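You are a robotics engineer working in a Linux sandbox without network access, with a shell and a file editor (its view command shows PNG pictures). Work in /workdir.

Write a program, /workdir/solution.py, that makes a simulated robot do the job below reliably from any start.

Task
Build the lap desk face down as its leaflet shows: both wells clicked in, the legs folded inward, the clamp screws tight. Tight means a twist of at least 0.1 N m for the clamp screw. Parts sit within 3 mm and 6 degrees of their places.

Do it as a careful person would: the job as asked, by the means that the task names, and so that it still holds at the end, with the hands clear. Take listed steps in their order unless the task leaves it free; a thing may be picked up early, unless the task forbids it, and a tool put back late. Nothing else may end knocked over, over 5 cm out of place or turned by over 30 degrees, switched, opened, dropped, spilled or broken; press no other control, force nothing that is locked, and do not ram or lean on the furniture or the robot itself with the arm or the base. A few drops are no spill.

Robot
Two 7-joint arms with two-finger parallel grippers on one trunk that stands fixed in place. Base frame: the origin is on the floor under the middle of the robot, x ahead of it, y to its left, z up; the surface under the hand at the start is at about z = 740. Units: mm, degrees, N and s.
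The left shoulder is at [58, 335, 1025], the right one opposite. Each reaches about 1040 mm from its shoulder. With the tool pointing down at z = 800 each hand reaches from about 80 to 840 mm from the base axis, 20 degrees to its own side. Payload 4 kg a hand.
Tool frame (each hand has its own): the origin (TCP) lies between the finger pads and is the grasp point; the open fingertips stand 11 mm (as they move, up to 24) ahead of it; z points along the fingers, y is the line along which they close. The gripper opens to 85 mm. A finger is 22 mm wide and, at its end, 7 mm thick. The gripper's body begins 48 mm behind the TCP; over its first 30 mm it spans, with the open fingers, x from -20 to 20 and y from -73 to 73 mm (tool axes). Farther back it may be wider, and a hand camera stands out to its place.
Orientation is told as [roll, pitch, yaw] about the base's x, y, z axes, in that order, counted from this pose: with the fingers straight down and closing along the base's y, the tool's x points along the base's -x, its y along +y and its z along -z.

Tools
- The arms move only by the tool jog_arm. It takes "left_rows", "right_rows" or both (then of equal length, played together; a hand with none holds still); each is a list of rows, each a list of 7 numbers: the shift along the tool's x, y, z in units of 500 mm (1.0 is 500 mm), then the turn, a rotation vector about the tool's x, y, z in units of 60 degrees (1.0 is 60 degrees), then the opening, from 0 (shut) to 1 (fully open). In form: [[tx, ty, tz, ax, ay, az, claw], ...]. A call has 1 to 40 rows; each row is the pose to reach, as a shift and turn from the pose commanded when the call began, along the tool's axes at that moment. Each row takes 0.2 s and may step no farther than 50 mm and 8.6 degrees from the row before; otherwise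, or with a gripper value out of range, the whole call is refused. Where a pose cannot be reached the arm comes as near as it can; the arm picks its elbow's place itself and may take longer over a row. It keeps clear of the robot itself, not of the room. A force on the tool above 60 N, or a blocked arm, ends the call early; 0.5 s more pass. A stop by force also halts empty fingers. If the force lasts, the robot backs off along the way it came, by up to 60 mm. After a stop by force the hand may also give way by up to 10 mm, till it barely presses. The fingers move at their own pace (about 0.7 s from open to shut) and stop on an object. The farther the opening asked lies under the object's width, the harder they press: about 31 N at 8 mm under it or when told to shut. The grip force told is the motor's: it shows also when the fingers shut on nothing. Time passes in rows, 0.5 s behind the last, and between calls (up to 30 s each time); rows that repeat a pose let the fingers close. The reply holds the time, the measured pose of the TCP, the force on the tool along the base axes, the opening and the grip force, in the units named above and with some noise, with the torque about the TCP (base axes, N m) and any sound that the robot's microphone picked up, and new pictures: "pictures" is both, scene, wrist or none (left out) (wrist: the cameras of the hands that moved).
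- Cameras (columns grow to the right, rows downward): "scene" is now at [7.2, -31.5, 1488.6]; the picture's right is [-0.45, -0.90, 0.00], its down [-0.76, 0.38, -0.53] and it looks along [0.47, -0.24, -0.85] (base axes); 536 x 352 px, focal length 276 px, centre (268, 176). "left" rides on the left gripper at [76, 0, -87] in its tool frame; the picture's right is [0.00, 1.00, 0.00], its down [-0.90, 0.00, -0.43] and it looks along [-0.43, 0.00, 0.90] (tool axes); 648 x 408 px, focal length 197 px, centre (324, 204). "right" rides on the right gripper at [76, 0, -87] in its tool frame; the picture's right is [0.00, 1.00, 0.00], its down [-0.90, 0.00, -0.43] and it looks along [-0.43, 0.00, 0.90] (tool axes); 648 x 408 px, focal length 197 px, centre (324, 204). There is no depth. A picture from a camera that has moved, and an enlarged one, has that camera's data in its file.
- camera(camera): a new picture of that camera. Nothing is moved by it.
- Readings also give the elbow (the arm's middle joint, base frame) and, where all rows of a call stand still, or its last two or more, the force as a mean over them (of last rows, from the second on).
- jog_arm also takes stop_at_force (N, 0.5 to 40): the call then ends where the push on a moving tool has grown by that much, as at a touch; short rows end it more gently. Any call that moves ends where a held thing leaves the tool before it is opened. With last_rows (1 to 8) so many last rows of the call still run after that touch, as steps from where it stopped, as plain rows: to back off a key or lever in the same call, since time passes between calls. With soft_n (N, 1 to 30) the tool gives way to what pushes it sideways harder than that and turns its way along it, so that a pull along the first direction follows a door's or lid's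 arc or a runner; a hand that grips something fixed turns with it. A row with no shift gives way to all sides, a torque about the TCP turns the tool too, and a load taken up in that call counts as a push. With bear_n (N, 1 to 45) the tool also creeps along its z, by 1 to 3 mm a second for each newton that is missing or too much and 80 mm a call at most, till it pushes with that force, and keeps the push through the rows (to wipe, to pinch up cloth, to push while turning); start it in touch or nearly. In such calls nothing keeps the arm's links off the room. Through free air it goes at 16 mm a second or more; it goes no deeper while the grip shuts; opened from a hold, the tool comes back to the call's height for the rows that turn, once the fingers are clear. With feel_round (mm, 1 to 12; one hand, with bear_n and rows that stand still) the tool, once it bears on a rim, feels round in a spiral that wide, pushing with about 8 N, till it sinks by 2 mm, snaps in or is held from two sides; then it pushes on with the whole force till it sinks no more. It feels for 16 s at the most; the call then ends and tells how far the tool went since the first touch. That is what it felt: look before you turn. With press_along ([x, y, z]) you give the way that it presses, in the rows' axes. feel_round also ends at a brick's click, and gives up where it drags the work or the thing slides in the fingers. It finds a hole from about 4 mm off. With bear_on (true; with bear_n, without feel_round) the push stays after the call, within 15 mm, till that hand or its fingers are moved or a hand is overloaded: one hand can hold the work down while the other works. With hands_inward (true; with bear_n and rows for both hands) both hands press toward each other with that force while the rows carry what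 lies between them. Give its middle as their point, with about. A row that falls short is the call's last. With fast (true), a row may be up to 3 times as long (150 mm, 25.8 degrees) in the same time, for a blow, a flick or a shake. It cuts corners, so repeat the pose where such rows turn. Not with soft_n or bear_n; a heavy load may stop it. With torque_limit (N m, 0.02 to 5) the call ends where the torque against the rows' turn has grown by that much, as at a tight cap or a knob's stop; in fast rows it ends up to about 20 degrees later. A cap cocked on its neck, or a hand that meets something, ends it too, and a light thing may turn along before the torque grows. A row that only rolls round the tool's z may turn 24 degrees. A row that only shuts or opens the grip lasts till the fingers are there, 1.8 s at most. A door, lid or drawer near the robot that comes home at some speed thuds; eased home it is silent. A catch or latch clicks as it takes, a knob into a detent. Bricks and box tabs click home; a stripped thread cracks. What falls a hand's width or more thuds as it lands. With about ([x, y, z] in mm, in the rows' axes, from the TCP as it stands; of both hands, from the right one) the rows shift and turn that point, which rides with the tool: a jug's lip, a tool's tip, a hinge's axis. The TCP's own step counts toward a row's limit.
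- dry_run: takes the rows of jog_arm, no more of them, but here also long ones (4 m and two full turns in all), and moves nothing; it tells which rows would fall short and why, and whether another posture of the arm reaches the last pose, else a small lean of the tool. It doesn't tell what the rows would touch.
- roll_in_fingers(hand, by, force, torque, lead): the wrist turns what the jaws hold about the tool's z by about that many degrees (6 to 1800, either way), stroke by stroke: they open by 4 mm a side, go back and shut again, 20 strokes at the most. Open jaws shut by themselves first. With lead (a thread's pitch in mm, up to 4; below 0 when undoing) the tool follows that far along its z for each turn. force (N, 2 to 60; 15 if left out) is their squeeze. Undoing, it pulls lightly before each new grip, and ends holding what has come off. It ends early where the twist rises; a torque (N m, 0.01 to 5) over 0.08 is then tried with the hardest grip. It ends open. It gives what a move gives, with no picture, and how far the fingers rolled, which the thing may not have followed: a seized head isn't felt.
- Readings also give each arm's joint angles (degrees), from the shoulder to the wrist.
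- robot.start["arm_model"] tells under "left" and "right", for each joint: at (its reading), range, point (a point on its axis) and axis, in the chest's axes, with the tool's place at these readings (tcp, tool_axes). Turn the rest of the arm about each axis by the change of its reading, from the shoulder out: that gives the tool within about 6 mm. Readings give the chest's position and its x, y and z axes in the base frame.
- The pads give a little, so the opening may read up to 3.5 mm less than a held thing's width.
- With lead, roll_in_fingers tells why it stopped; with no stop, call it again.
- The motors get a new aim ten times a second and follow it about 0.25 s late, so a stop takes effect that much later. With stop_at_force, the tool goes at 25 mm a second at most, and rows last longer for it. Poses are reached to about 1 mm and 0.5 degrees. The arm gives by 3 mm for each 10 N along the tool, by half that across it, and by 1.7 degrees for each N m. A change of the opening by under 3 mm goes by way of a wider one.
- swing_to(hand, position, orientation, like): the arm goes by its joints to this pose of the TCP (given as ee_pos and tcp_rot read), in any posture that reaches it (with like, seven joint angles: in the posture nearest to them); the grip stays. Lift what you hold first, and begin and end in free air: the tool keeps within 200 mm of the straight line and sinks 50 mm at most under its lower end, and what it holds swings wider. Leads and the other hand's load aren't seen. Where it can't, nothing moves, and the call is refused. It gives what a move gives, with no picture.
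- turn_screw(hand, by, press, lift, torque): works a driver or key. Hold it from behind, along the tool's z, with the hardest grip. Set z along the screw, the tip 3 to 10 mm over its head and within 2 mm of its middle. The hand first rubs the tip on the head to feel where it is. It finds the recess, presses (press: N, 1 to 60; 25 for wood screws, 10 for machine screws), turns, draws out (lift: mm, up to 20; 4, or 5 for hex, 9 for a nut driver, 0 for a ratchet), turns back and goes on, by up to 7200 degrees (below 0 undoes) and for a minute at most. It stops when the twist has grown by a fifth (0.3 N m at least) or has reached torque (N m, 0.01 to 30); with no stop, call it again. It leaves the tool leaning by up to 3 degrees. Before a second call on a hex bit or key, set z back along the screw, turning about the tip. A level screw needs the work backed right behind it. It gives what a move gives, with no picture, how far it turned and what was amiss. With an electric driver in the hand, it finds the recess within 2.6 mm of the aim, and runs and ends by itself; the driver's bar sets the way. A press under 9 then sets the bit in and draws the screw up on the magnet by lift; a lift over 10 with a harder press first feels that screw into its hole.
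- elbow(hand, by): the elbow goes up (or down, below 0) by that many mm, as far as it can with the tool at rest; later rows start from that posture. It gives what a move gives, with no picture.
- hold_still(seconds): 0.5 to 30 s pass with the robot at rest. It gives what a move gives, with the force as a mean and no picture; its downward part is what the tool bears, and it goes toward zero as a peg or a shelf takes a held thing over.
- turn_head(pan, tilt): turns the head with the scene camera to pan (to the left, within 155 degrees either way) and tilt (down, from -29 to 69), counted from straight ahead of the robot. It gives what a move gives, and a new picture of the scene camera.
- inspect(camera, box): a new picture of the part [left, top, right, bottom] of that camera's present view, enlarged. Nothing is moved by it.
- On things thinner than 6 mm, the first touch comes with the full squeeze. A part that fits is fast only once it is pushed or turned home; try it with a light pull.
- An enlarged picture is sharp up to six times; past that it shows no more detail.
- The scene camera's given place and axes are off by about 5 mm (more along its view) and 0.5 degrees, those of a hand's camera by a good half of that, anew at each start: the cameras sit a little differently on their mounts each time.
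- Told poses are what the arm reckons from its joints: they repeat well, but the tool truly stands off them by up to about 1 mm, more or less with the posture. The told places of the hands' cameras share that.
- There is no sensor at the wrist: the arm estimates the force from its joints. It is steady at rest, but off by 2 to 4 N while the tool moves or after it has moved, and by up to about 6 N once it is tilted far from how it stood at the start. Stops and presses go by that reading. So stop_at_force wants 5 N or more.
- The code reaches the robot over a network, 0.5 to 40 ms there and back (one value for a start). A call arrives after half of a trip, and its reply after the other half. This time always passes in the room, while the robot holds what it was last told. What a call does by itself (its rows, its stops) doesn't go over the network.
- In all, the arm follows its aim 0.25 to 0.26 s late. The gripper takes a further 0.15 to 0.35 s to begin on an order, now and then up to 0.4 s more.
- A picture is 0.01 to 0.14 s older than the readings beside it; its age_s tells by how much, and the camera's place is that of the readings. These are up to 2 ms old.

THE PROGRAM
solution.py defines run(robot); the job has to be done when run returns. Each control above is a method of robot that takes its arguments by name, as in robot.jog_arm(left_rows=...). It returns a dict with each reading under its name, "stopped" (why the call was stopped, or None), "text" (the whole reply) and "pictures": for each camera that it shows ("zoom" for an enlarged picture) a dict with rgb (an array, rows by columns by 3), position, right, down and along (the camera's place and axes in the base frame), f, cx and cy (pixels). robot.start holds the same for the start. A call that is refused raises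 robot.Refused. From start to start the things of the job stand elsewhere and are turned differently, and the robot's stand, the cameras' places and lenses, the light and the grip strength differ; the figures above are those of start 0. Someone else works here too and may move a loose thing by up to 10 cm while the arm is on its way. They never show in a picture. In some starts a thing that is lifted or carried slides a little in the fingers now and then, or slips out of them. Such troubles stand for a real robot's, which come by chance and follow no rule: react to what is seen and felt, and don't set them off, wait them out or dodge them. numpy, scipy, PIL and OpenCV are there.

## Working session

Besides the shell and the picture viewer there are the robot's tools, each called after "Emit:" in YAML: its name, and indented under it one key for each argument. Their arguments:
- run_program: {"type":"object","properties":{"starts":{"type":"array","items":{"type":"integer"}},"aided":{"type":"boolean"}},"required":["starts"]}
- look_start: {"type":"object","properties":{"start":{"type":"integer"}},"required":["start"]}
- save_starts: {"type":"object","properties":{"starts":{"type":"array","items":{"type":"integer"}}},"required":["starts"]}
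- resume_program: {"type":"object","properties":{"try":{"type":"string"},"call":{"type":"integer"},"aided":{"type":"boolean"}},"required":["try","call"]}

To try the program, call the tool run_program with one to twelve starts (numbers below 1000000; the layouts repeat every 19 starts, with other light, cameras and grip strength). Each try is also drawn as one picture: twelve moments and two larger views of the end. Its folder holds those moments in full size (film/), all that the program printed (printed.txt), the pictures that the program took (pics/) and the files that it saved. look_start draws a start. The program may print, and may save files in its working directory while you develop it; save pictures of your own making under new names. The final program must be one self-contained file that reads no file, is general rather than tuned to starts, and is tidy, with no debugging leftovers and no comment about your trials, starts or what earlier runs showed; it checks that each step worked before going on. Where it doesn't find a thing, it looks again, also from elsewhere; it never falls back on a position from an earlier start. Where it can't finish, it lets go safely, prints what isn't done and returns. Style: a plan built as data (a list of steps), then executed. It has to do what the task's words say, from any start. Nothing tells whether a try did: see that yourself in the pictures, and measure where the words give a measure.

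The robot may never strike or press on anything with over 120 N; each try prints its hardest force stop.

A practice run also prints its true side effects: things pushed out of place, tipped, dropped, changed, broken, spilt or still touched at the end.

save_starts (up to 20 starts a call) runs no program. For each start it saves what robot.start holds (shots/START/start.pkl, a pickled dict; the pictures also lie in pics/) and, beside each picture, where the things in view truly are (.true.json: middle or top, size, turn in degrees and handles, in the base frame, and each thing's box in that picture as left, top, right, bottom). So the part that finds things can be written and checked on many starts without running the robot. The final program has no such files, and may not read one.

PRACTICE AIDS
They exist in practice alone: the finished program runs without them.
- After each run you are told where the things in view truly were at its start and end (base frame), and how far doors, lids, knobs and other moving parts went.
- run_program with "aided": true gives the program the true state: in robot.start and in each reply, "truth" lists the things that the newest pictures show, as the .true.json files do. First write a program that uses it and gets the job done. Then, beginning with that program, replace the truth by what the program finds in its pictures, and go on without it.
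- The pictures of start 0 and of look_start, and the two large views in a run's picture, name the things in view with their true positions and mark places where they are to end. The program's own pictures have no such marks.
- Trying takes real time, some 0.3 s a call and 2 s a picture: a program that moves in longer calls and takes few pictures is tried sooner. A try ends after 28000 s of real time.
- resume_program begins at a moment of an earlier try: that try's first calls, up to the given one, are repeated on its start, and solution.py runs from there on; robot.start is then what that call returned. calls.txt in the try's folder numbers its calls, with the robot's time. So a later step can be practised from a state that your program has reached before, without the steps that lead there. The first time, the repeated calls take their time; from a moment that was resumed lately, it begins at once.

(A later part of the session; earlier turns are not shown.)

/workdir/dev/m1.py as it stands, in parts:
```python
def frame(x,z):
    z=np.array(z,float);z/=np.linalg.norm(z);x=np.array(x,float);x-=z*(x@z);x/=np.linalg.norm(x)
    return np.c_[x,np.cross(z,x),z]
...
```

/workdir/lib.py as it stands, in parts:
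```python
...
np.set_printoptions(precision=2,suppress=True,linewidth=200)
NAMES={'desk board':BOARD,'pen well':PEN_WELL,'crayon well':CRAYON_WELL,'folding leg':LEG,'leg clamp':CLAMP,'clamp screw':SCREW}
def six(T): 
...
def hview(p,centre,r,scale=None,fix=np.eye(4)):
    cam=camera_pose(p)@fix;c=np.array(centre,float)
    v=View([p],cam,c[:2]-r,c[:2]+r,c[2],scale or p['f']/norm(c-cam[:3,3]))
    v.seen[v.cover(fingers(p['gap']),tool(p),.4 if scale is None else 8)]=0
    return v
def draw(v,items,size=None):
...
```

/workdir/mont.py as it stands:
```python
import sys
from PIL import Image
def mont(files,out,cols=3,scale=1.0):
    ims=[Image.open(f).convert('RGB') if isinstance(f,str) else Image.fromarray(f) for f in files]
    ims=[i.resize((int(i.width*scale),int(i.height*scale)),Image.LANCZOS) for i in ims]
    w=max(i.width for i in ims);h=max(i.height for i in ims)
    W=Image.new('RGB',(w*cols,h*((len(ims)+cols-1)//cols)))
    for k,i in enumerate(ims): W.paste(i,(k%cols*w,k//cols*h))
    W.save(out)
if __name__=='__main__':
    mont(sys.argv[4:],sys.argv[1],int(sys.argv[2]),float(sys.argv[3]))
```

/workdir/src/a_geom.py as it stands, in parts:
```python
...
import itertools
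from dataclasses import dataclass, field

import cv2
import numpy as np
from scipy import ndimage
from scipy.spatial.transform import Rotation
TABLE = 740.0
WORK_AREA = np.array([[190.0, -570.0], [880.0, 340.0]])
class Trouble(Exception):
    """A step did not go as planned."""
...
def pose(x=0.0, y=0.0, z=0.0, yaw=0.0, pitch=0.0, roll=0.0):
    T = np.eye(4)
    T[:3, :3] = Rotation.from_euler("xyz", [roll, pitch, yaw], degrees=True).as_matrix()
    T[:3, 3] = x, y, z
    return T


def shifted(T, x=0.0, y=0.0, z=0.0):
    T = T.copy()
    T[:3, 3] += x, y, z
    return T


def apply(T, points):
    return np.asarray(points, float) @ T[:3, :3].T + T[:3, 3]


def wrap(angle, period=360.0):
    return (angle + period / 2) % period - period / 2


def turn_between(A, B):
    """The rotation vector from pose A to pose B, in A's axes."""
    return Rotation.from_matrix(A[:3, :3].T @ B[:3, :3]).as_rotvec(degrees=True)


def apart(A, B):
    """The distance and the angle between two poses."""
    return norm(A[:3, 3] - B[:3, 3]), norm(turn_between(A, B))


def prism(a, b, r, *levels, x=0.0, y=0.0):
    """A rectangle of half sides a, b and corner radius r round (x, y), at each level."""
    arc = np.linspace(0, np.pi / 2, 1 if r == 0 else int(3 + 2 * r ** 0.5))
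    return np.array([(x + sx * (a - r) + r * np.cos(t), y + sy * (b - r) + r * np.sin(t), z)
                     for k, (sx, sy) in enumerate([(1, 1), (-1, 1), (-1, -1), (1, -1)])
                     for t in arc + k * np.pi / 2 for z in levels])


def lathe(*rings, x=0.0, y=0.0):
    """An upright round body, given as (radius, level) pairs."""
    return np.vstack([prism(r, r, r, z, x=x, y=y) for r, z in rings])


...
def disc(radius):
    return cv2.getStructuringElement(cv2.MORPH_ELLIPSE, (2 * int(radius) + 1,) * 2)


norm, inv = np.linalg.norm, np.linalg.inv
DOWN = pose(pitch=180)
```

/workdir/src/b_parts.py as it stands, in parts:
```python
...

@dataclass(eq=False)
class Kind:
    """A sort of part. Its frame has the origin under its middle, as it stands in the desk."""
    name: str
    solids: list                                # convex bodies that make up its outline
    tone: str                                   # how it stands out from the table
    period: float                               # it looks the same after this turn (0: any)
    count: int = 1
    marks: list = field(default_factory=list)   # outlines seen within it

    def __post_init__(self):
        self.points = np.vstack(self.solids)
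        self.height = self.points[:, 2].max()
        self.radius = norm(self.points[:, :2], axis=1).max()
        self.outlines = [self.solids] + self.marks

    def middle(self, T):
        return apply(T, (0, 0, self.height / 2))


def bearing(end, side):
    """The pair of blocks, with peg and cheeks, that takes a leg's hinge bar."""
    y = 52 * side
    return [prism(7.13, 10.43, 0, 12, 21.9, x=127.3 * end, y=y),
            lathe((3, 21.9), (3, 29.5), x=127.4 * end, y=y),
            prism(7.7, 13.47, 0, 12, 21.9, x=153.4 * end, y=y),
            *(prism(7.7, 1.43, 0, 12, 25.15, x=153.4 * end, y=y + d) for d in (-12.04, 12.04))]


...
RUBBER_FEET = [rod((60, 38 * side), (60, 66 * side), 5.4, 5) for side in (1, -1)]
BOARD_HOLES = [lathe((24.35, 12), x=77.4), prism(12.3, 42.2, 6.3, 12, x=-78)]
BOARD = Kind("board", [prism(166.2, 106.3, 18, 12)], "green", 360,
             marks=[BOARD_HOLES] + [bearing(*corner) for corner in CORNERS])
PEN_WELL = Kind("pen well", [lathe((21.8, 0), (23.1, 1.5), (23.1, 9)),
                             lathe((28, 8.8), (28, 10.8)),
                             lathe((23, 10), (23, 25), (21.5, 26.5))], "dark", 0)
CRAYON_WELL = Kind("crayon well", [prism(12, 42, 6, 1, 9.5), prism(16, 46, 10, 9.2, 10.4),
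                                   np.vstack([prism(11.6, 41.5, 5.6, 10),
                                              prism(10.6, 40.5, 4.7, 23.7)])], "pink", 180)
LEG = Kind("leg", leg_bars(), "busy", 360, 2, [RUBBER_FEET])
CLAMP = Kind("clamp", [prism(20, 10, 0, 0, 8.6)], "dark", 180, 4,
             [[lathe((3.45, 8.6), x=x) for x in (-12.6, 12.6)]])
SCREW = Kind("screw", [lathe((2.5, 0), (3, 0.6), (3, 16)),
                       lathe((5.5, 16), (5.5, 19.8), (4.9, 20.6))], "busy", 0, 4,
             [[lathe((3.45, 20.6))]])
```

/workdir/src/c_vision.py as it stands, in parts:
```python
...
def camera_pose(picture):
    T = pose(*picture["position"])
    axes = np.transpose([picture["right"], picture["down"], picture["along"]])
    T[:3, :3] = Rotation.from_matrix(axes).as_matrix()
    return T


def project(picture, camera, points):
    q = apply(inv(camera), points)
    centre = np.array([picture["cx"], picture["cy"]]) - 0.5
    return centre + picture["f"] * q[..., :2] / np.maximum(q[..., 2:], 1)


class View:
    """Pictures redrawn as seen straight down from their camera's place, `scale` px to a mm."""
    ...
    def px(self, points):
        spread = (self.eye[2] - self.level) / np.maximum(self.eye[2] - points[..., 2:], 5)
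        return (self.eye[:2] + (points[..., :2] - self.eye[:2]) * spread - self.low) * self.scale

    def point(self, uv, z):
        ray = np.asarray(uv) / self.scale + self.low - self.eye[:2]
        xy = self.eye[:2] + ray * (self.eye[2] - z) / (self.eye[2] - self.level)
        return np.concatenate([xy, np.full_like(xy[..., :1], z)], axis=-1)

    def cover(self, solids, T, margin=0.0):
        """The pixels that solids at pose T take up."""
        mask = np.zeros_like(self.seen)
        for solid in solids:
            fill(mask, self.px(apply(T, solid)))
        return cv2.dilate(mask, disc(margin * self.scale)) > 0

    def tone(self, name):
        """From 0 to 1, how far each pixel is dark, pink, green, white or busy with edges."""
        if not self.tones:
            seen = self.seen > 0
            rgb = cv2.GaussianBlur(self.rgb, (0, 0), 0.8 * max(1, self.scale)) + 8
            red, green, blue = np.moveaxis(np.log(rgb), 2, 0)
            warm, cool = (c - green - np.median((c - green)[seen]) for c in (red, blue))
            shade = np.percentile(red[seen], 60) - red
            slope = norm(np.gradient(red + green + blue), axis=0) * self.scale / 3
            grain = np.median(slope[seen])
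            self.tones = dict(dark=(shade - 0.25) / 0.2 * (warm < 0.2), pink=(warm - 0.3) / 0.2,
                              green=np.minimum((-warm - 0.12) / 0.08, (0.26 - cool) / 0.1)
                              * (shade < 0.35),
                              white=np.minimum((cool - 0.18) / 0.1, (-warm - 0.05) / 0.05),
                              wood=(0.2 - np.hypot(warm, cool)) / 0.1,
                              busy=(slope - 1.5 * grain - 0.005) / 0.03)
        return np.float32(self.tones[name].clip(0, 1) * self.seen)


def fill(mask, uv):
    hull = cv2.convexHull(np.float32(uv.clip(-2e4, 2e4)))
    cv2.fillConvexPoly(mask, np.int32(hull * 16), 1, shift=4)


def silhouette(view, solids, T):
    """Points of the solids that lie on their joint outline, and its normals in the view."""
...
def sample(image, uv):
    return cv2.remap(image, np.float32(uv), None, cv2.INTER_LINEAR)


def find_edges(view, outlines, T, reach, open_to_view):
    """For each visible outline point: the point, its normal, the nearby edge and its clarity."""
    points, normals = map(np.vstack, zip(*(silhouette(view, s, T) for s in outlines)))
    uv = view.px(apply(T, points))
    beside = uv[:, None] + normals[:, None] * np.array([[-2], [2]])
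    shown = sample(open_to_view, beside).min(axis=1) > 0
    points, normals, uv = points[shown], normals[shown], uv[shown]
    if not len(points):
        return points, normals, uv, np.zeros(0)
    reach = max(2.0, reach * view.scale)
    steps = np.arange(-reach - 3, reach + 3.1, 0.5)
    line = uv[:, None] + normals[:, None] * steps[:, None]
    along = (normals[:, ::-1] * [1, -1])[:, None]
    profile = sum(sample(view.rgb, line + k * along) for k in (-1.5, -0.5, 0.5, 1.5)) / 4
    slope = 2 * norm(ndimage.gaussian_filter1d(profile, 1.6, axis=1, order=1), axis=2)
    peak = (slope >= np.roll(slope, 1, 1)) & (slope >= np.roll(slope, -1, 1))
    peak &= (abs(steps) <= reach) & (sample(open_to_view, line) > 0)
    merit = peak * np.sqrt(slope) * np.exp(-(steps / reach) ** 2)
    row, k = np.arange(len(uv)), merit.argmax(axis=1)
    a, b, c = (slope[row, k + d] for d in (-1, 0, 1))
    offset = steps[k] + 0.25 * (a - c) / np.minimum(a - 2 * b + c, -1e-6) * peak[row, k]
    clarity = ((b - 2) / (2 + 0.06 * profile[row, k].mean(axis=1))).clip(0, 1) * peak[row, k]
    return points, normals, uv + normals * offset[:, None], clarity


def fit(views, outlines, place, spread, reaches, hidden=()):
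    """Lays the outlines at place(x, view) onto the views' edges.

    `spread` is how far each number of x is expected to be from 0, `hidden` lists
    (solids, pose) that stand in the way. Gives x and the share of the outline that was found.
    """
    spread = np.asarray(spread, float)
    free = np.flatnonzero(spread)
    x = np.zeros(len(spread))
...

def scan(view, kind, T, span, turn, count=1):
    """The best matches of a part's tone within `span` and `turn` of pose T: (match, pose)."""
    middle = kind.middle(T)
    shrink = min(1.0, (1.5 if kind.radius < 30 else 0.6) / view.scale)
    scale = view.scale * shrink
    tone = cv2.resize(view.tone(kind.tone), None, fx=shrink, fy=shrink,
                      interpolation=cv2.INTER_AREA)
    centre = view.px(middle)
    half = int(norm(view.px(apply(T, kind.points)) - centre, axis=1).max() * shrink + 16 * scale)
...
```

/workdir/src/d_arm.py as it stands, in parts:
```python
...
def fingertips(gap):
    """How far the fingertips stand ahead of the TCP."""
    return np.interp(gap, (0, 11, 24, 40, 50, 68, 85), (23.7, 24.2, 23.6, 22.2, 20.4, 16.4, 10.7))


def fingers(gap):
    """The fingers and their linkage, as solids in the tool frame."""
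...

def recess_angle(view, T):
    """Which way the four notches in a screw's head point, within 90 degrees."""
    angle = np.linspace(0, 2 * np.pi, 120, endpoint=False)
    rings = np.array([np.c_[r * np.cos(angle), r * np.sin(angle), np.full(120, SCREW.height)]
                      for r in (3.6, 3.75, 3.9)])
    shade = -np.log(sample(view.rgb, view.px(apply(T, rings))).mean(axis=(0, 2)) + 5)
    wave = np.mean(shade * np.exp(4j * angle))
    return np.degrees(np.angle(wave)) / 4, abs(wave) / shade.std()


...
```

View /workdir/v/a.png

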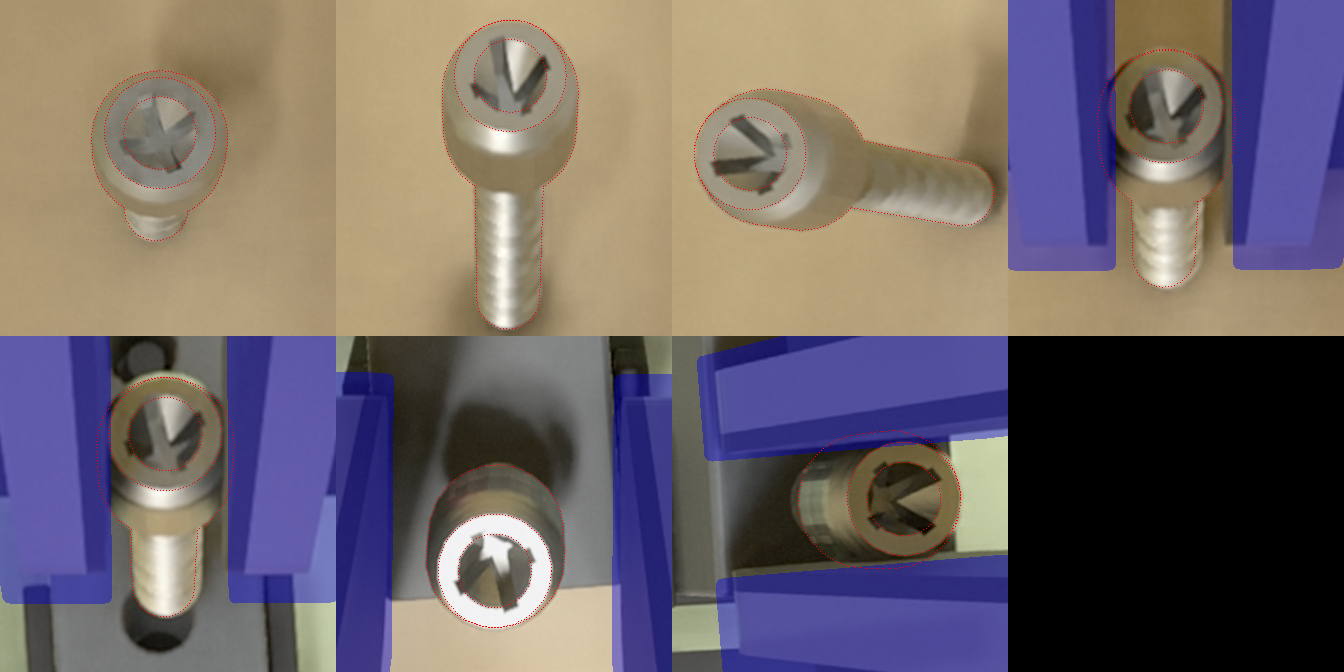

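```bash
cd /workdir && python3 - <<'E'
import re
s=open('src/b_parts.py').read()
s=s[:s.index('SCREW = Kind')]+'''SCREW = Kind("screw", [lathe((2.1, 0), (2.9, 0.8), (2.9, 16.1)),
                       lathe((5.35, 16.1), (5.35, 19.3), (4.35, 20.65))], "busy", 0, 4,
             [[lathe((4.35, 20.65))], [lathe((2.87, 20.65))]])
SCREW_HEAD = Kind("screw head", SCREW.solids[1:], "busy", 0, 4, SCREW.marks)
PARTS = LEG, CRAYON_WELL, PEN_WELL, CLAMP, SCREW


'''
s=s.replace('(21.5, 26.5))], "dark", 0)','(21.5, 26.5))], "grey", 0)').replace('8.6)], "dark", 180','8.6)], "grey", 180')
open('src/b_parts.py','w').write(s)

s=open('src/c_vision.py').read()
a=s.index('    def tone(');b=s.index('def fill(')
s=s[:a]+'''    def hide(self, solids, T, margin):
        self.seen[self.cover(solids, T, margin)] = 0

    @cached_property
    def tones(self):
        """From 0 to 1, how far each pixel has a certain look, with the table as the norm."""
        seen = self.seen > 0
        red, green, blue = np.moveaxis(np.log(cv2.GaussianBlur(self.rgb, (0, 0), 1) + 8), 2, 0)
        warm, cool = (c - green - np.median((c - green)[seen]) for c in (red, blue))
        shade = np.percentile(red[seen], 60) - red
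        slope = norm(np.gradient(red + green + blue), axis=0) * self.scale / 3
        plain = np.minimum((cool - 0.15) / 0.1, (-warm - 0.03) / 0.05)
        tones = dict(dark=(shade - 0.5) / 0.4,
                     grey=np.minimum(np.maximum(plain, (shade - 0.9) / 0.2), (shade - 0.15) / 0.1),
                     white=np.minimum(plain, (0.25 - shade) / 0.1),
                     pink=(warm - 0.3) / 0.2,
                     green=np.minimum((-warm - 0.12) / 0.08, (0.26 - cool) / 0.1) * (shade < 0.35),
                     wood=(0.2 - np.hypot(warm, cool)) / 0.1,
                     busy=(slope - 1.5 * np.median(slope[seen]) - 0.005) / 0.03)
        return {name: np.float32(tone.clip(0, 1)) for name, tone in tones.items()}

    @cached_property
    def edges(self):
        """Each pixel's edge as a complex number: its strength, and twice its direction."""
        down, right = np.gradient(np.log(cv2.GaussianBlur(self.rgb, (0, 0), 1) + 20), axis=(0, 1))
        doubled = ((right + 1j * down) ** 2).mean(axis=2)
        return doubled / (abs(doubled) + 1e-4) ** 0.8


'''+s[b:]
s=s.replace("    reach = max(2.0, reach * view.scale)\n","")
a=s.index('def find_edges(');b=s.index('    steps = np.arange(-reach')
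s=s[:a]+'''def visible_outline(view, outlines, T, open_to_view):
    """The outlines' points that can be seen, with their normals and pixels."""
    points, normals = map(np.vstack, zip(*(silhouette(view, s, T) for s in outlines)))
    uv = view.px(apply(T, points))
    beside = uv[:, None] + normals[:, None] * np.array([[-2], [2]])
    shown = sample(open_to_view, beside).min(axis=1) > 0
    return points[shown], normals[shown], uv[shown]


def slide(view, outlines, T, span, open_to_view):
    """Shifts the outlines by up to `span` to where they meet most edges: (merit, pose)."""
    points, normals, uv = visible_outline(view, outlines, T, open_to_view)
    if not len(points):
        return 0.0, T
    far = int(span * view.scale)
    edges = np.pad(view.edges * open_to_view, (far, far + 1))
    merit = np.zeros((2 * far + 1,) * 2)
    for (u, v), normal in zip(np.round(uv).astype(int), normals):
        merit += (edges[v:v + 2 * far + 1, u:u + 2 * far + 1] / complex(*normal) ** 2).real
    _, best, _, at = cv2.minMaxLoc(merit)
    middle = apply(T, points.mean(axis=0))
    there = view.point(view.px(middle) + at - far, middle[2])
    return best / len(points), shifted(T, *(there - middle))


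def find_edges(view, outlines, T, reach, open_to_view):
    """For each visible outline point: the point, its normal, the nearby edge and its clarity."""
    points, normals, uv = visible_outline(view, outlines, T, open_to_view)
    if not len(points):
        return points, normals, uv, np.zeros(0)
'''+s[b:]
a=s.index('def fit(');b=s.index('def scan(')
s=s[:a]+'''def unhidden(view, hidden):
    mask = view.seen.copy()
    for thing in hidden:
        mask[view.cover(thing.kind.solids, thing.T, 1.2)] = 0
    return mask


def fit(views, masks, outlines, place, spread, reaches=(7, 5, 4, 3, 2.5, 2)):
    """Lays the outlines at place(x, view) onto the views' edges.

    `spread` is how far each number of x is expected to be from 0. Gives x and the share of
    the outline that was found.
    """
    spread = np.asarray(spread, float)
    free = np.flatnonzero(spread)
    x = np.zeros(len(spread))

    def misses(x):
        return np.concatenate([((v.px(apply(place(x, v), points)) - uv) * normals).sum(axis=1)
                               for v, (points, normals, uv, _) in zip(views, edges)])

    for reach in reaches:
        edges = [find_edges(v, outlines, place(x, v), reach, m) for v, m in zip(views, masks)]
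        clarity = np.concatenate([e[3] for e in edges])
        if clarity.sum() < 6:
            return x, 0.0
        miss = misses(x)
        J = np.transpose([(misses(x + 0.01 * np.eye(len(x))[i]) - miss) / 0.01 for i in free])
        step = np.zeros(len(free))
        for _ in range(6):
            weight = clarity / (reach ** 2 + 9 * (miss + J @ step) ** 2)
            step = -np.linalg.solve((J.T * weight) @ J + np.diag(spread[free] ** -2),
                                    (J.T * weight) @ miss + x[free] / spread[free] ** 2)
        x[free] += step
    return x, float(np.mean(clarity * (abs(misses(x)) < 1.2)))


def refine(views, kind, guesses, span, spread, frame=None, hidden=()):
    """A part's pose within `span` of one of the guesses, and the share of it that was found.

    `spread` holds x, y, z, yaw, pitch, roll along the given frame's axes, else the base's.
    """
    masks = [unhidden(view, hidden) for view in views]
    _, T = max((slide(views[0], kind.outlines, T, span, masks[0]) for T in guesses), key=first)
    pivot = np.eye(4) if frame is None else frame.copy()
    pivot[:3, 3] = kind.middle(T)
    local = inv(pivot) @ T
    x, score = fit(views, masks, kind.outlines, lambda x, _: pivot @ pose(*x) @ local, spread)
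    return pivot @ pose(*x) @ local, score


def calibrate(views, board, board_spread, hidden):
    """The board's pose, the camera's offset from its told place, and the share found."""
    def place(x, view):
        return view.camera @ inv(view.camera @ pose(*x[:6])) @ board @ pose(*x[6:])

    def misses(x):
        return np.r_[np.ravel([apply(place(x, view) - T, BOARD.points[::6])
                               for view, T in zip(views, apparent)]), x / spread]

    spread = np.array((4, 4, 5, 0.4, 0.4, 0.4) + board_spread)
    apparent = []
    for view in views:
        guesses = [board @ pose(z=z * (view.eye[2] - TABLE), yaw=yaw)
                   for z in (-0.02, -0.01, 0, 0.01, 0.02) for yaw in (-1, 0, 1)]
        apparent.append(refine([view], BOARD, guesses, 35, (5, 5, 8, 2, 0.4, 0.4),
                               hidden=hidden)[0])
    rough = optimize.least_squares(misses, np.zeros(len(spread))).x
    x, score = fit(views, [unhidden(view, hidden) for view in views], BOARD.outlines,
                   lambda x, view: place(rough + x, view), spread, (3, 2, 1.5))
    return board @ pose(*(rough + x)[6:]), pose(*(rough + x)[:6]), score


'''+s[b:]
s=s[:s.index('def scan(')]
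open('src/c_vision.py','w').write(s)

s=open('src/a_geom.py').read()
s=s.replace("from dataclasses import dataclass, field\n","from dataclasses import dataclass, field\nfrom functools import cached_property\nfrom operator import itemgetter\n").replace("from scipy import ndimage","from scipy import ndimage, optimize")
s=s.replace("norm, inv = np.linalg.norm, np.linalg.inv","norm, inv, first = np.linalg.norm, np.linalg.inv, itemgetter(0)")
s=s.replace('''    T = np.eye(4)
    T[:3, :3] = Rotation.from_euler("xyz", [roll, pitch, yaw], degrees=True).as_matrix()
    T[:3, 3] = x, y, z
    return T
''','''    angles = np.radians([yaw, pitch, roll])
    (cy, cp, cr), (sy, sp, sr) = np.cos(angles), np.sin(angles)
    return np.array([[cy * cp, cy * sp * sr - sy * cr, cy * sp * cr + sy * sr, x],
                     [sy * cp, sy * sp * sr + cy * cr, sy * sp * cr - cy * sr, y],
                     [-sp, cp * sr, cp * cr, z], [0, 0, 0, 1]])


def heading(T):
    """A pose's turn about the vertical, told by its y axis."""
    return np.degrees(np.arctan2(-T[0, 1], T[1, 1]))
''')
open('src/a_geom.py','w').write(s)

s=open('src/b_parts.py').read()
s=s.replace('''def bearing(''','''@dataclass(eq=False)
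class Thing:
    kind: Kind
    T: np.ndarray


def bearing(''').replace('''        return apply(T, (0, 0, self.height / 2))
''','''        return apply(T, (0, 0, self.height / 2))

    def alike(self, T):
        """All poses in which the part looks as it does at T."""
        return [T @ pose(yaw=yaw) for yaw in range(0, 360, self.period or 15)]
''').replace("period: float ","period: int   ")
open('src/b_parts.py','w').write(s)

s=open('src/d_arm.py').read()
s=s[:s.index('def recess_angle')]+'''def hand_points(gap):
    """Points on the outside of the hand and wrist, in the tool frame."""
    tip, face = fingertips(gap), gap / 2
    ridges = [(11, face, tip), (11, face + 4, tip), (11, face + 7.5, tip),
              (8, face + 15, tip - 8), (14, face + 26, tip - 36), (20, 73, -50)]
    return np.vstack([[(x * half, side * y, z) for half, y, z in ridges
                       for x in np.linspace(-1, 1, 5) for side in (1, -1)],
                      prism(28, 28, 0, -72, -130, x=85), lathe((47, -75), (47, -300))[::5]])


def enlarge(robot, camera, picture, low, high):
    """A new picture of the pixels from low to high of a camera's whole picture."""
    full = np.array(picture["rgb"].shape[1::-1])
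    size = full * np.clip(((high - low) / full).max(), 1 / 6, 1)
    corner = np.clip((low + high - size) / 2, 0, full - size)
    box = np.r_[corner, corner + size].astype(int).tolist()
    return robot.inspect(camera=camera, box=box)["pictures"]["zoom"]


@dataclass
class Load:
    """A part in the fingers."""
    kind: Kind
    T: np.ndarray       # its pose in the tool frame
    width: float


class Arm:
    """One arm with its gripper and its camera."""

    def __init__(self, robot, name):
        self.robot, self.name, self.side = robot, name, 1 if name == "left" else -1
        model = robot.start["arm_model"][name]
        chain = np.array([*model["point"][1:6:2], model["tcp"]])
        self.upper, self.fore, self.hand = norm(np.diff(chain, axis=0), axis=1)
        self.shoulder = chain[0] + robot.start["chest position"]
        self.signs = np.array([-self.side, 1, self.side, 1, self.side, 1, self.side])
        self.home = pose(480, 365 * self.side, TABLE + 440, yaw=-90) @ DOWN
        self.load, self.calibrated, self.camera_offset = None, False, np.eye(4)
        self.read(robot.start)
        self.opening = min(self.gap, 85)
        self.lens = robot.camera(camera=name)["pictures"][name]
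        self.mount = inv(self.T) @ camera_pose(self.lens)

    def read(self, reply):
        """Takes in a reply's readings and notices when the load is gone."""
        self.reply = reply
        self.T = pose(*self.reading("ee_pos"), *self.reading("tcp_rot")[::-1]) @ DOWN
        self.gap = self.reading("finger_gap")
        self.stopped = reply.get("stopped") or ""
        if self.load and ("left the tool" in self.stopped or self.gap < self.load.width - 3):
            lost, self.load = self.load, None
            raise Trouble(f"the {lost.kind.name} slipped out of the fingers")

    def reading(self, name):
        return self.reply[f"{self.name}_{name}"]

    def posture(self, T):
        """The joint angles that reach T with the elbow on top, or None where there are none."""
        wrist = apply(T, (0, 0, -self.hand)) - self.shoulder
        bend = (wrist @ wrist - self.upper ** 2 - self.fore ** 2) / (2 * self.upper * self.fore)
        if abs(bend) >= 1:
            return None
        pan, elbow = np.arctan2(wrist[1], wrist[0]), np.arccos(bend)
        lift = np.arccos(wrist[2] / norm(wrist)) - np.arctan2(self.fore * np.sin(elbow),
                                                              self.upper + self.fore * bend)
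        W = pose(yaw=np.degrees(pan), pitch=np.degrees(lift + elbow)).T @ T
        return np.degrees([pan, lift, 0, elbow, np.arctan2(W[1, 2], W[0, 2]),
                           np.arccos(W[2, 2].clip(-1, 1)), np.arctan2(-W[2, 1], W[2, 0])])

    def strain(self, T):
        """How awkward a pose is: 0 when it is easy, infinite when it is out of reach."""
        q = self.posture(T)
        if q is None or not 16 < q[3] < 143 or q[5] > 113 or abs(q[6]) > 163:
            return np.inf
        return max(0, 36 - q[3], q[3] - 138, abs(q[6]) - 150) / 5

    def jog(self, offsets, **options):
        """Plays poses that are given in the present tool frame."""
        rows = [[*(T[:3, 3] / 500), *(turn_between(np.eye(4), T) / 60), self.opening / 85]
                for T in offsets]
        self.read(self.robot.jog_arm(**{f"{self.name}_rows": np.array(rows).tolist()}, **options))

    def line(self, goal, step, rest=0, **options):
        """Goes straight toward a pose, `step` mm a row, and stays for `rest` more rows."""
        shift, turn = apply(inv(self.T), goal[:3, 3]), turn_between(self.T, goal)
        count = int(np.clip(max(norm(shift) / step, norm(turn) / 7) + 1, 1, 40 - rest))
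        offsets = []
        for share in np.r_[np.arange(1, count + 1) / count, [1] * rest]:
            offsets.append(pose(*shift * share))
            offsets[-1][:3, :3] = Rotation.from_rotvec(turn * share, degrees=True).as_matrix()
        self.jog(offsets, **options)

    def expect(self, goal):
        distance, angle = apart(self.T, goal)
        if self.stopped or distance > 12 or angle > 5:
            raise Trouble(f"the {self.name} hand did not get there: {self.stopped or 'too far'}")

    def move(self, goal):
        """Goes straight to a pose through free air."""
        self.line(goal, 25, rest=2)
        self.expect(goal)

    def settle(self, goal, within=0.3):
        """Takes out what is left of the way to a pose."""
        for _ in range(4):
            miss = apply(self.T - goal, (0, 0, 30))
            if norm(miss) < within and apart(self.T, goal)[1] < 0.4:
                return
            self.line(goal, 5, rest=1)

    def feel(self, goal, step, force=7):
        """Goes toward a pose; tells whether it touched something on the way."""
        self.line(goal, step, stop_at_force=force)
        return bool(self.stopped)

    def swing(self, goal):
        angles = Rotation.from_matrix((goal @ DOWN)[:3, :3]).as_euler("xyz", degrees=True)
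        self.read(self.robot.swing_to(hand=self.name, position=goal[:3, 3].tolist(),
                                      orientation=angles.tolist(),
                                      like=(self.signs * self.posture(goal)).tolist()))
        self.expect(goal)

    def roll(self, angle, step=23, **options):
        """Turns the hand about its own axis; above 0 is the way that tightens."""
        turns = np.linspace(0, angle, int(abs(angle) / step) + 2)[1:]
        self.jog([pose(yaw=turn) for turn in (*turns, angle)], **options)

    def open_to(self, gap):
        if abs(gap - self.opening) > 0.5:
            self.opening = gap
            self.jog([np.eye(4)] * 2)

    def view(self, picture, points, margin, scale=None):
        """The surroundings of some points in a picture of this hand, without its fingers."""
        camera = camera_pose(picture) @ self.camera_offset
        eye, middle = camera[:3, 3], points.mean(axis=0)
        flat = (eye + (points - eye) * (middle[2] - eye[2]) / (points[:, 2:] - eye[2]))[:, :2]
        view = View([picture], camera, flat.min(axis=0) - margin, flat.max(axis=0) + margin,
                    middle[2], scale or 0.9 * picture["f"] / norm(middle - eye))
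        view.hide(fingers(self.gap), self.T, 0.8 if self.calibrated else 12)
        return view

    def look_around(self, spot, radius, scale):
        picture = self.robot.camera(camera=self.name)["pictures"][self.name]
        return self.view(picture, np.array([spot]), radius, scale)

    def look_at(self, points, margin):
        """An enlarged view of some points."""
        around = (points[:, None] + prism(margin, margin, margin, 0)[::3]).reshape(-1, 3)
        uv = project(self.lens, self.T @ self.mount @ self.camera_offset, around)
        picture = enlarge(self.robot, self.name, self.lens, uv.min(axis=0), uv.max(axis=0))
        return self.view(picture, points, margin)


'''
open('src/d_arm.py','w').write(s)
E
cat > src/e_survey.py <<'E'
# --------------------------------------------------------------------------------- survey

def photograph(robot, camera, whole):
    """Enlarged pictures that together show the work area."""
    area = prism(*np.ptp(WORK_AREA, axis=0) / 2, 0, TABLE) + [*WORK_AREA.mean(axis=0), 0]
    uv = project(whole, camera_pose(whole), area).clip(0, whole["rgb"].shape[1::-1])
    low, high = uv.min(axis=0), uv.max(axis=0)
    size = (high - low) / [2.75, 1.88]
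    corners = [low + (high - low - size) * [i, j] for i in (0, 0.5, 1) for j in (0, 1)]
    return [enlarge(robot, camera, whole, corner, corner + size) for corner in corners]


def overview(pictures, offset):
    view = View(pictures, camera_pose(pictures[0]) @ offset, *WORK_AREA, TABLE + 5, 1.2)
    view.tones
    return view


def scan(view, kind, rest, count):
    """Rough poses at which a part that lies as in `rest` matches its tone best."""
    shrink = 1.0 if kind.radius < 30 else 0.5
    scale = view.scale * shrink
    tone = cv2.resize(view.tones[kind.tone] * view.seen, None, fx=shrink, fy=shrink,
                      interpolation=cv2.INTER_AREA)
    middle = np.r_[WORK_AREA.mean(axis=0), TABLE + kind.middle(rest)[2]]
    half = int((kind.radius + kind.height + 10) * scale)
    upright = abs(rest[2, 2]) > 0.99
    turn = min(kind.period, 180) if upright else 360
    poses, matches = [], []
    for yaw in np.arange(0, max(turn, 1), min(20, 280 / kind.radius)):
        poses.append(pose(*middle, yaw=yaw) @ shifted(rest, *-kind.middle(rest)))
        body = np.zeros((2 * half + 1,) * 2, np.uint8)
        for solid in kind.solids:
            fill(body, (view.px(apply(poses[-1], solid)) - view.px(middle)) * shrink + half)
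        matches.append(cv2.filter2D(tone, -1, stencil(body, kind, scale),
                                    borderType=cv2.BORDER_CONSTANT))
    best, which = np.max(matches, axis=0), np.argmax(matches, axis=0)
    for _ in range(count):
        _, match, _, at = cv2.minMaxLoc(best)
        if match < 0.2:
            return
        there = view.point((np.array(at) + 0.5) / shrink - 0.5, middle[2])
        yield shifted(poses[which[at[::-1]]], *(there - middle))
        cv2.circle(best, at, int(max(14, kind.radius) * scale), -1, -1)


def stencil(body, kind, scale):
    """Weights that compare a body's pixels with a ring round it."""
    gap = 3 if kind.tone == "busy" else 1
    ring = cv2.dilate(body, disc((gap + 6) * scale)) - cv2.dilate(body, disc(gap * scale))
    return np.float32(body / max(body.sum(), 1) - ring / max(ring.sum(), 1))


def examine(view, kind, T, rise=0.0):
    """How surely a resting part is near pose T, from 0 to 1, and its pose."""
    T, score = refine([view], kind, [T], 5, (3, 3, rise, 8, 0, 0))
    if kind.period == 360:
        sign, tone = (RUBBER_FEET, "dark") if kind is LEG else (BOARD_HOLES[:1], "wood")
        T = max(T, T @ pose(yaw=180), key=lambda T: view.tones[tone][view.cover(sign, T)].sum())
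    body = np.uint8(view.cover(kind.solids, T))
    weights = stencil(body, kind, view.scale) * view.seen
    return float((weights * view.tones[kind.tone]).sum()) * score, T


def find_board(view):
    found = [examine(view, BOARD, T, 10) for T in scan(view, BOARD, np.eye(4), 1)]
    if not found or found[0][0] < 0.08:
        raise Trouble("the board is not to be seen")
    T = found[0][1]
    return pose(*view.point(view.px(T[:3, 3]), TABLE), yaw=heading(T))


def blobs(mask, radius):
    """The outlines of a mask's patches that are wider than a disc, the largest first."""
    mask = cv2.morphologyEx(np.uint8(mask), cv2.MORPH_OPEN, disc(radius))
    outlines = cv2.findContours(mask, cv2.RETR_EXTERNAL, cv2.CHAIN_APPROX_SIMPLE)[0]
    return sorted(outlines, key=cv2.contourArea, reverse=True)


class Survey:
    """What an overview shows: the table's bounds, the loose parts, and what else stands there."""

    def __init__(self, view, board, fitted):
        self.view, self.board = view, board
        rough = (view.tones["wood"] < 0.5) | (view.tones["busy"] > 0.5)
        u, v, _, _ = cv2.boundingRect(blobs(~rough & (view.seen > 0), 4)[0])
        self.front, self.wall, _ = view.point((u, v - 3), TABLE)
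        paper = np.zeros_like(view.seen)
        for outline in blobs(view.tones["white"] * view.seen > 0.5, 3):
            if cv2.contourArea(outline) > 1500 and outline[..., 0].max() > paper.shape[1] * 0.9:
                fill(paper, outline[:, 0])
        paper[:, -1] = 1
        paper = np.maximum.accumulate(cv2.dilate(paper, np.ones((41, 7))), axis=1)
        self.back = view.point((paper.any(axis=0).argmax(), 0), TABLE)[0]
        view.seen[:, :u] = view.seen[:v] = view.seen[paper > 0] = 0
        face = view.cover(BOARD.solids, board)
        whole = view.cover([prism(170, 110, 20, 0, 12)], board, 4)
        view.seen[whole & ~ndimage.binary_erosion(face, iterations=4)] = 0
        for solids in BOARD.marks:
            view.hide(solids, board, 3)
        for thing in fitted:
            view.hide(thing.kind.solids, thing.T, 3)
        self.loose = []
        for kind in PARTS:
            self.find(kind, kind.count - sum(thing.kind is kind for thing in fitted))
        clutter = np.zeros_like(paper)
        cv2.fillPoly(clutter, blobs(rough & (cv2.erode(view.seen, disc(4)) > 0) & ~whole, 1), 1)
        self.ground = np.float32(np.maximum(35 * clutter, 5 * paper + 2.5 * paper.cumsum(axis=1)))

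    def find(self, kind, count):
        if not count:
            return
        found = []
        for T in scan(self.view, kind, np.eye(4), 3 * count + (20 if kind is SCREW else 1)):
            if (abs(apply(inv(self.board), kind.middle(T))[:2]) < (170, 110)).all():
                middle = kind.middle(T)
                T = shifted(T, *self.view.point(self.view.px(middle), middle[2] + 12) - middle)
            found.append(examine(self.view, kind, T))
        taken = []
        self.dbg = getattr(self, 'dbg', {}); self.dbg[kind] = found
        for sureness, T in sorted(found, key=first, reverse=True):
            if sureness > 0.1 and all(apart(T, other.T)[0] > 12 for other in taken):
                taken.append(Thing(kind, T))
        for thing in taken[:count]:
            self.view.hide(kind.solids, thing.T, 3)
            self.loose.append(thing)


E
cat > t.py <<'E'
from lib import *
ims=[]
for f in sorted(glob.glob('runs/02[34]_*/views.pkl')):
    vs=pickle.load(open(f,'rb'));t0=time.time()
    pics=[vs[k] for k in vs if k[0]=='t'];v=overview(pics,np.eye(4));B=find_board(v)
    hv=[hview(vs['right'+str(k)],apply(B,(0,0,12)),240,1.0) for k in range(3)]
    B2,C,s=calibrate(hv,B,(20,20,.01,3,.1,.1),[])
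    _,Cs,s2=calibrate([v],B2,(.3,.3,.01,.1),[])
    v=overview(pics,Cs);S=Survey(v,B2,[])
    truth={(t['name'],*t['centre']):t for k in vs for t in vs[k]['truth']}.values()
    print(f[14:16],'%.2f %.2f w%d f%d b%d'%(s,s2,S.wall,S.front,S.back),end=' ')
    for name,kind in list(NAMES.items())[1:]:
        err=lambda T:min([np.hypot(*(T[:2,3]-t['centre'][:2]))+(abs(wrap(heading(T)-t['yaw'],kind.period))/3 if kind.period else 0) for t in truth if t['name']==name]+[99])
        good=[s for s,T in S.dbg[kind] if err(T)<14 and any(t.T is T for t in S.loose)];bad=[s for s,T in S.dbg[kind] if err(T)>=14]
        print(kind.name[:3],len(good),'%2d/%2d e%.0f'%(100*min(good,default=0),100*max(bad,default=0),max([err(t.T) for t in S.loose if t.kind is kind],default=0)),end=' | ')
    print(round(time.time()-t0))
    if f[14:16] in('34','23','26','30'):
        im=draw(v,[(t.kind,t.T) for t in S.loose]);im[...,1]=np.clip(im[...,1]+S.ground*3,0,255);ims.append(im.transpose(1,0,2)[::-1,::-1].copy())
mont(ims,'v/a.png',2,.6)
E
python3 t.py
```

```text
Traceback (most recent call last):
  File "/workdir/t.py", line 5, in <module>
    pics=[vs[k] for k in vs if k[0]=='t'];v=overview(pics,np.eye(4));B=find_board(v)
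                                                                       ~~~~~~~~~~^^^
  File "src/e_survey.py", line 66, in find_board
    found = [examine(view, BOARD, T, 10) for T in scan(view, BOARD, np.eye(4), 1)]
                                                  ~~~~^^^^^^^^^^^^^^^^^^^^^^^^^^^
  File "src/e_survey.py", line 23, in scan
    tone = cv2.resize(view.tones[kind.tone] * view.seen, None, fx=shrink, fy=shrink,
                      ~~~~~~~~~~^^^^^^^^^^^
KeyError: 'green'
```

View /workdir/v/a.png

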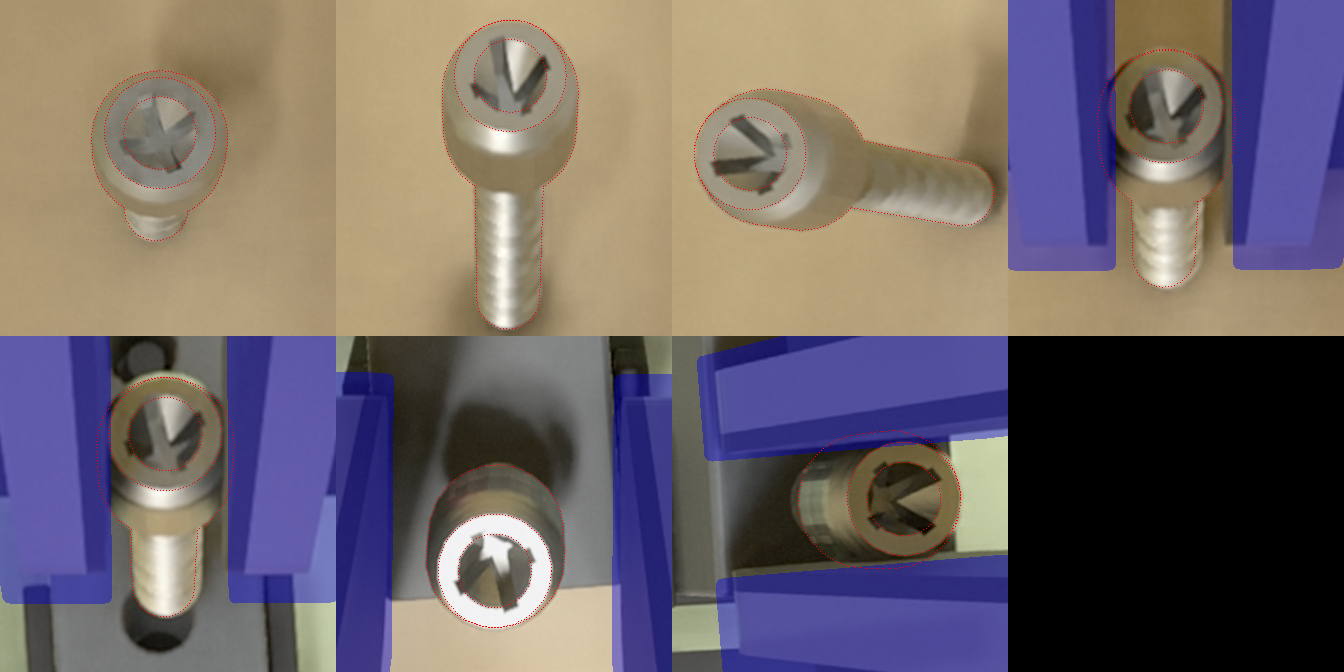

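```bash
cd /workdir && sed -i '/^        self.tones = {}$/d' src/c_vision.py && python3 t.py
```

```text
25 0.96 1.00 w-545 f245 b765 pen 1 88/29 e1 | cra 1 95/13 e1 | leg 2 25/ 3 e5 | cla 4 80/21 e2 | scr 4 48/30 e2 | 8
34 0.95 1.00 w-542 f297 b824 pen 1 82/38 e1 | cra 1 91/18 e2 | leg 2 21/ 5 e5 | cla 4 84/18 e3 | scr 4 57/28 e2 | 8
19 0.91 1.00 w-544 f197 b755 pen 1 62/35 e1 | cra 1 68/12 e1 | leg 2 25/ 5 e6 | cla 4 82/24 e1 | scr 4 53/22 e1 | 8
20 0.96 1.00 w-494 f195 b700 pen 1 86/11 e1 | cra 1 94/15 e2 | leg 2 19/ 4 e7 | cla 4 82/21 e2 | scr 4 39/36 e4 | 8
21 0.94 1.00 w-494 f245 b794 pen 1 87/ 9 e1 | cra 1 91/20 e0 | leg 2 31/ 6 e4 | cla 4 83/18 e1 | scr 4 41/24 e1 | 8
22 0.96 0.99 w-494 f247 b769 pen 1 87/ 9 e1 | cra 1 91/17 e1 | leg 2 30/ 7 e5 | cla 4 79/22 e2 | scr 4 59/28 e1 | 8
23 0.96 0.99 w-495 f296 b796 pen 1 79/12 e1 | cra 1 92/20 e1 | leg 2 36/ 5 e4 | cla 4 81/23 e1 | scr 4 56/24 e1 | 8
26 0.97 0.99 w-495 f194 b686 pen 1 88/13 e1 | cra 1 86/19 e1 | leg 2 29/ 3 e5 | cla 4 80/20 e1 | scr 4 43/24 e1 | 8
27 0.97 1.00 w-493 f201 b751 pen 1 87/10 e1 | cra 1 73/13 e2 | leg 2 30/ 4 e5 | cla 4 80/20 e2 | scr 3 63/40 e99 | 8
28 0.97 0.99 w-545 f244 b819 pen 1 91/35 e1 | cra 1 91/15 e1 | leg 2 24/ 5 e6 | cla 4 72/21 e2 | scr 4 56/33 e2 | 7
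30 0.92 0.99 w-543 f245 b804 pen 1 83/32 e1 | cra 1 93/19 e1 | leg 2 30/ 7 e5 | cla 4 81/21 e1 | scr 4 55/25 e2 | 7
33 0.96 0.99 w-495 f296 b800 pen 1 66/12 e1 | cra 1 94/ 4 e1 | leg 2 37/ 4 e5 | cla 4 83/23 e1 | scr 4 54/29 e2 | 8
35 0.97 0.99 w-494 f246 b780 pen 1 87/10 e1 | cra 1 70/ 9 e0 | leg 2 33/ 4 e4 | cla 4 83/20 e1 | scr 4 47/21 e3 | 8
36 0.96 0.98 w-495 f197 b752 pen 1 91/10 e0 | cra 1 89/16 e1 | leg 2 29/ 6 e5 | cla 4 82/22 e2 | scr 4 54/25 e1 | 8
```

View /workdir/v/a.png

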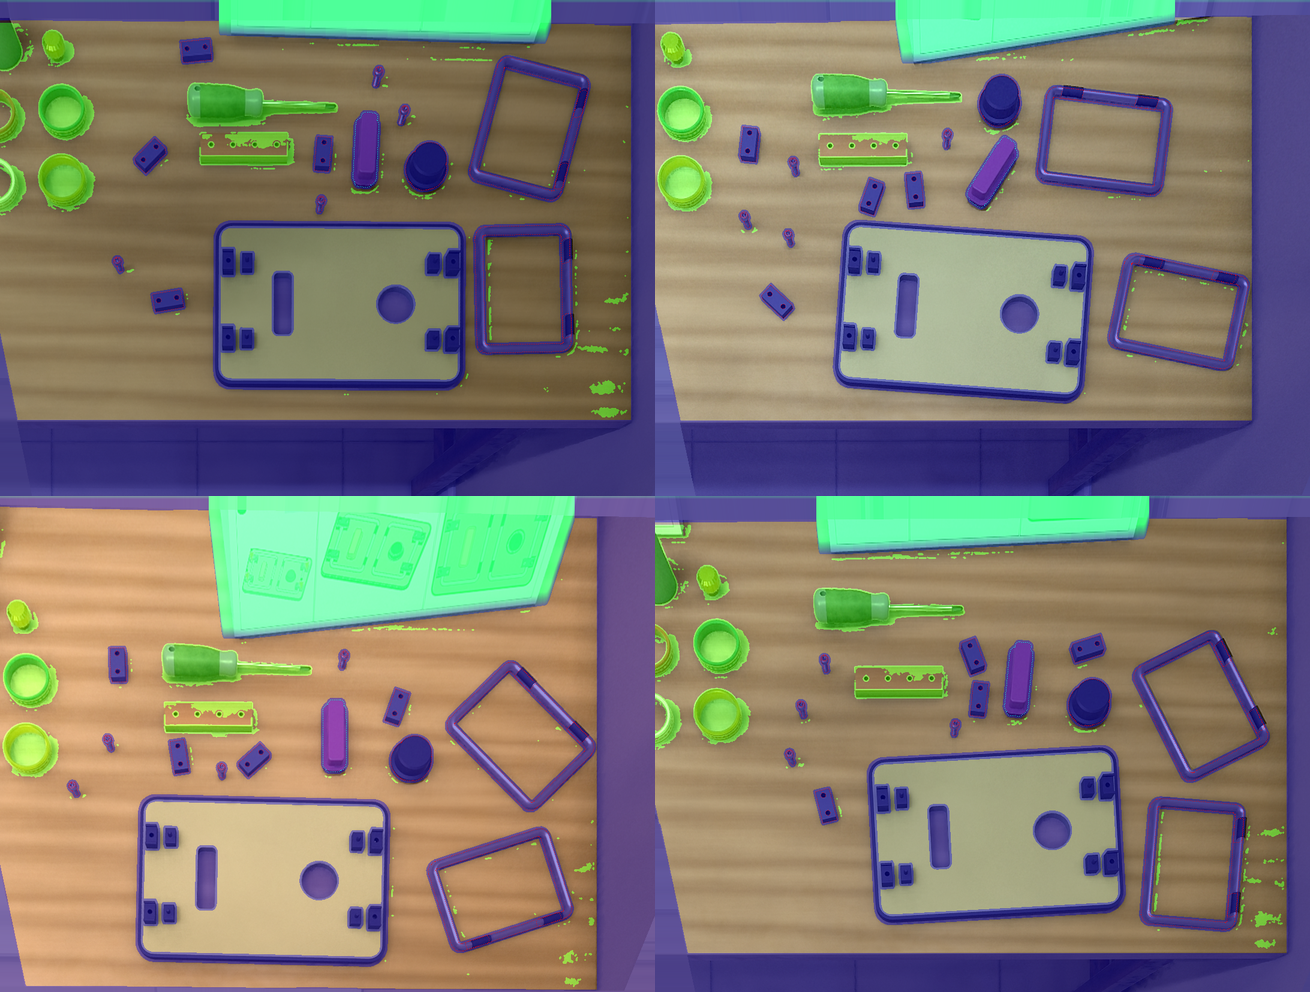

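```bash
cd /workdir && cat > t2.py <<'E'
from lib import *
ims=[]
for s in (27,20,21):
    vs=pickle.load(open(glob.glob(f'runs/02[34]_start{s}/views.pkl')[0],'rb'))
    pics=[vs[k] for k in vs if k[0]=='t'];v=overview(pics,np.eye(4));B=find_board(v)
    hv=[hview(vs['right'+str(k)],apply(B,(0,0,12)),240,1.0) for k in range(3)]
    B2,C,s=calibrate(hv,B,(20,20,.01,3,.1,.1),[]);_,Cs,s2=calibrate([v],B2,(.3,.3,.01,.1),[])
    v=overview(pics,Cs);S=Survey(v,B2,[])
    truth={(t['name'],*t['centre']):t for k in vs for t in vs[k]['truth']}.values()
    its=[(max([s for s,T in S.dbg[SCREW] if norm(T[:2,3]-t['centre'][:2])<14],default=0),pose(*t['centre'][:2],TABLE)) for t in truth if t['name']=='clamp screw']
    its+=sorted([(s,T) for s,T in S.dbg[SCREW] if all(apart(T,U)[0]>14 for _,U in its)],key=first)[::-1][:3]
    for s,T in its:
        u,w=v.px(SCREW.middle(T));c=lambda a:cv2.warpAffine(a,np.array([[3,0,90-3*u],[0,3,90-3*w]]),(180,180),flags=cv2.INTER_CUBIC)
        im=np.vstack([c(np.uint8(v.rgb)),c(np.uint8(np.dstack([v.tones['busy'],v.tones['busy'],1-v.seen])*255))]);cv2.putText(im,'%.2f'%s,(5,15),0,.5,(255,255,255));ims.append(im)
mont(ims,'v/a.png',7,.9)
E
python3 t2.py
```

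```text
(no output)
```

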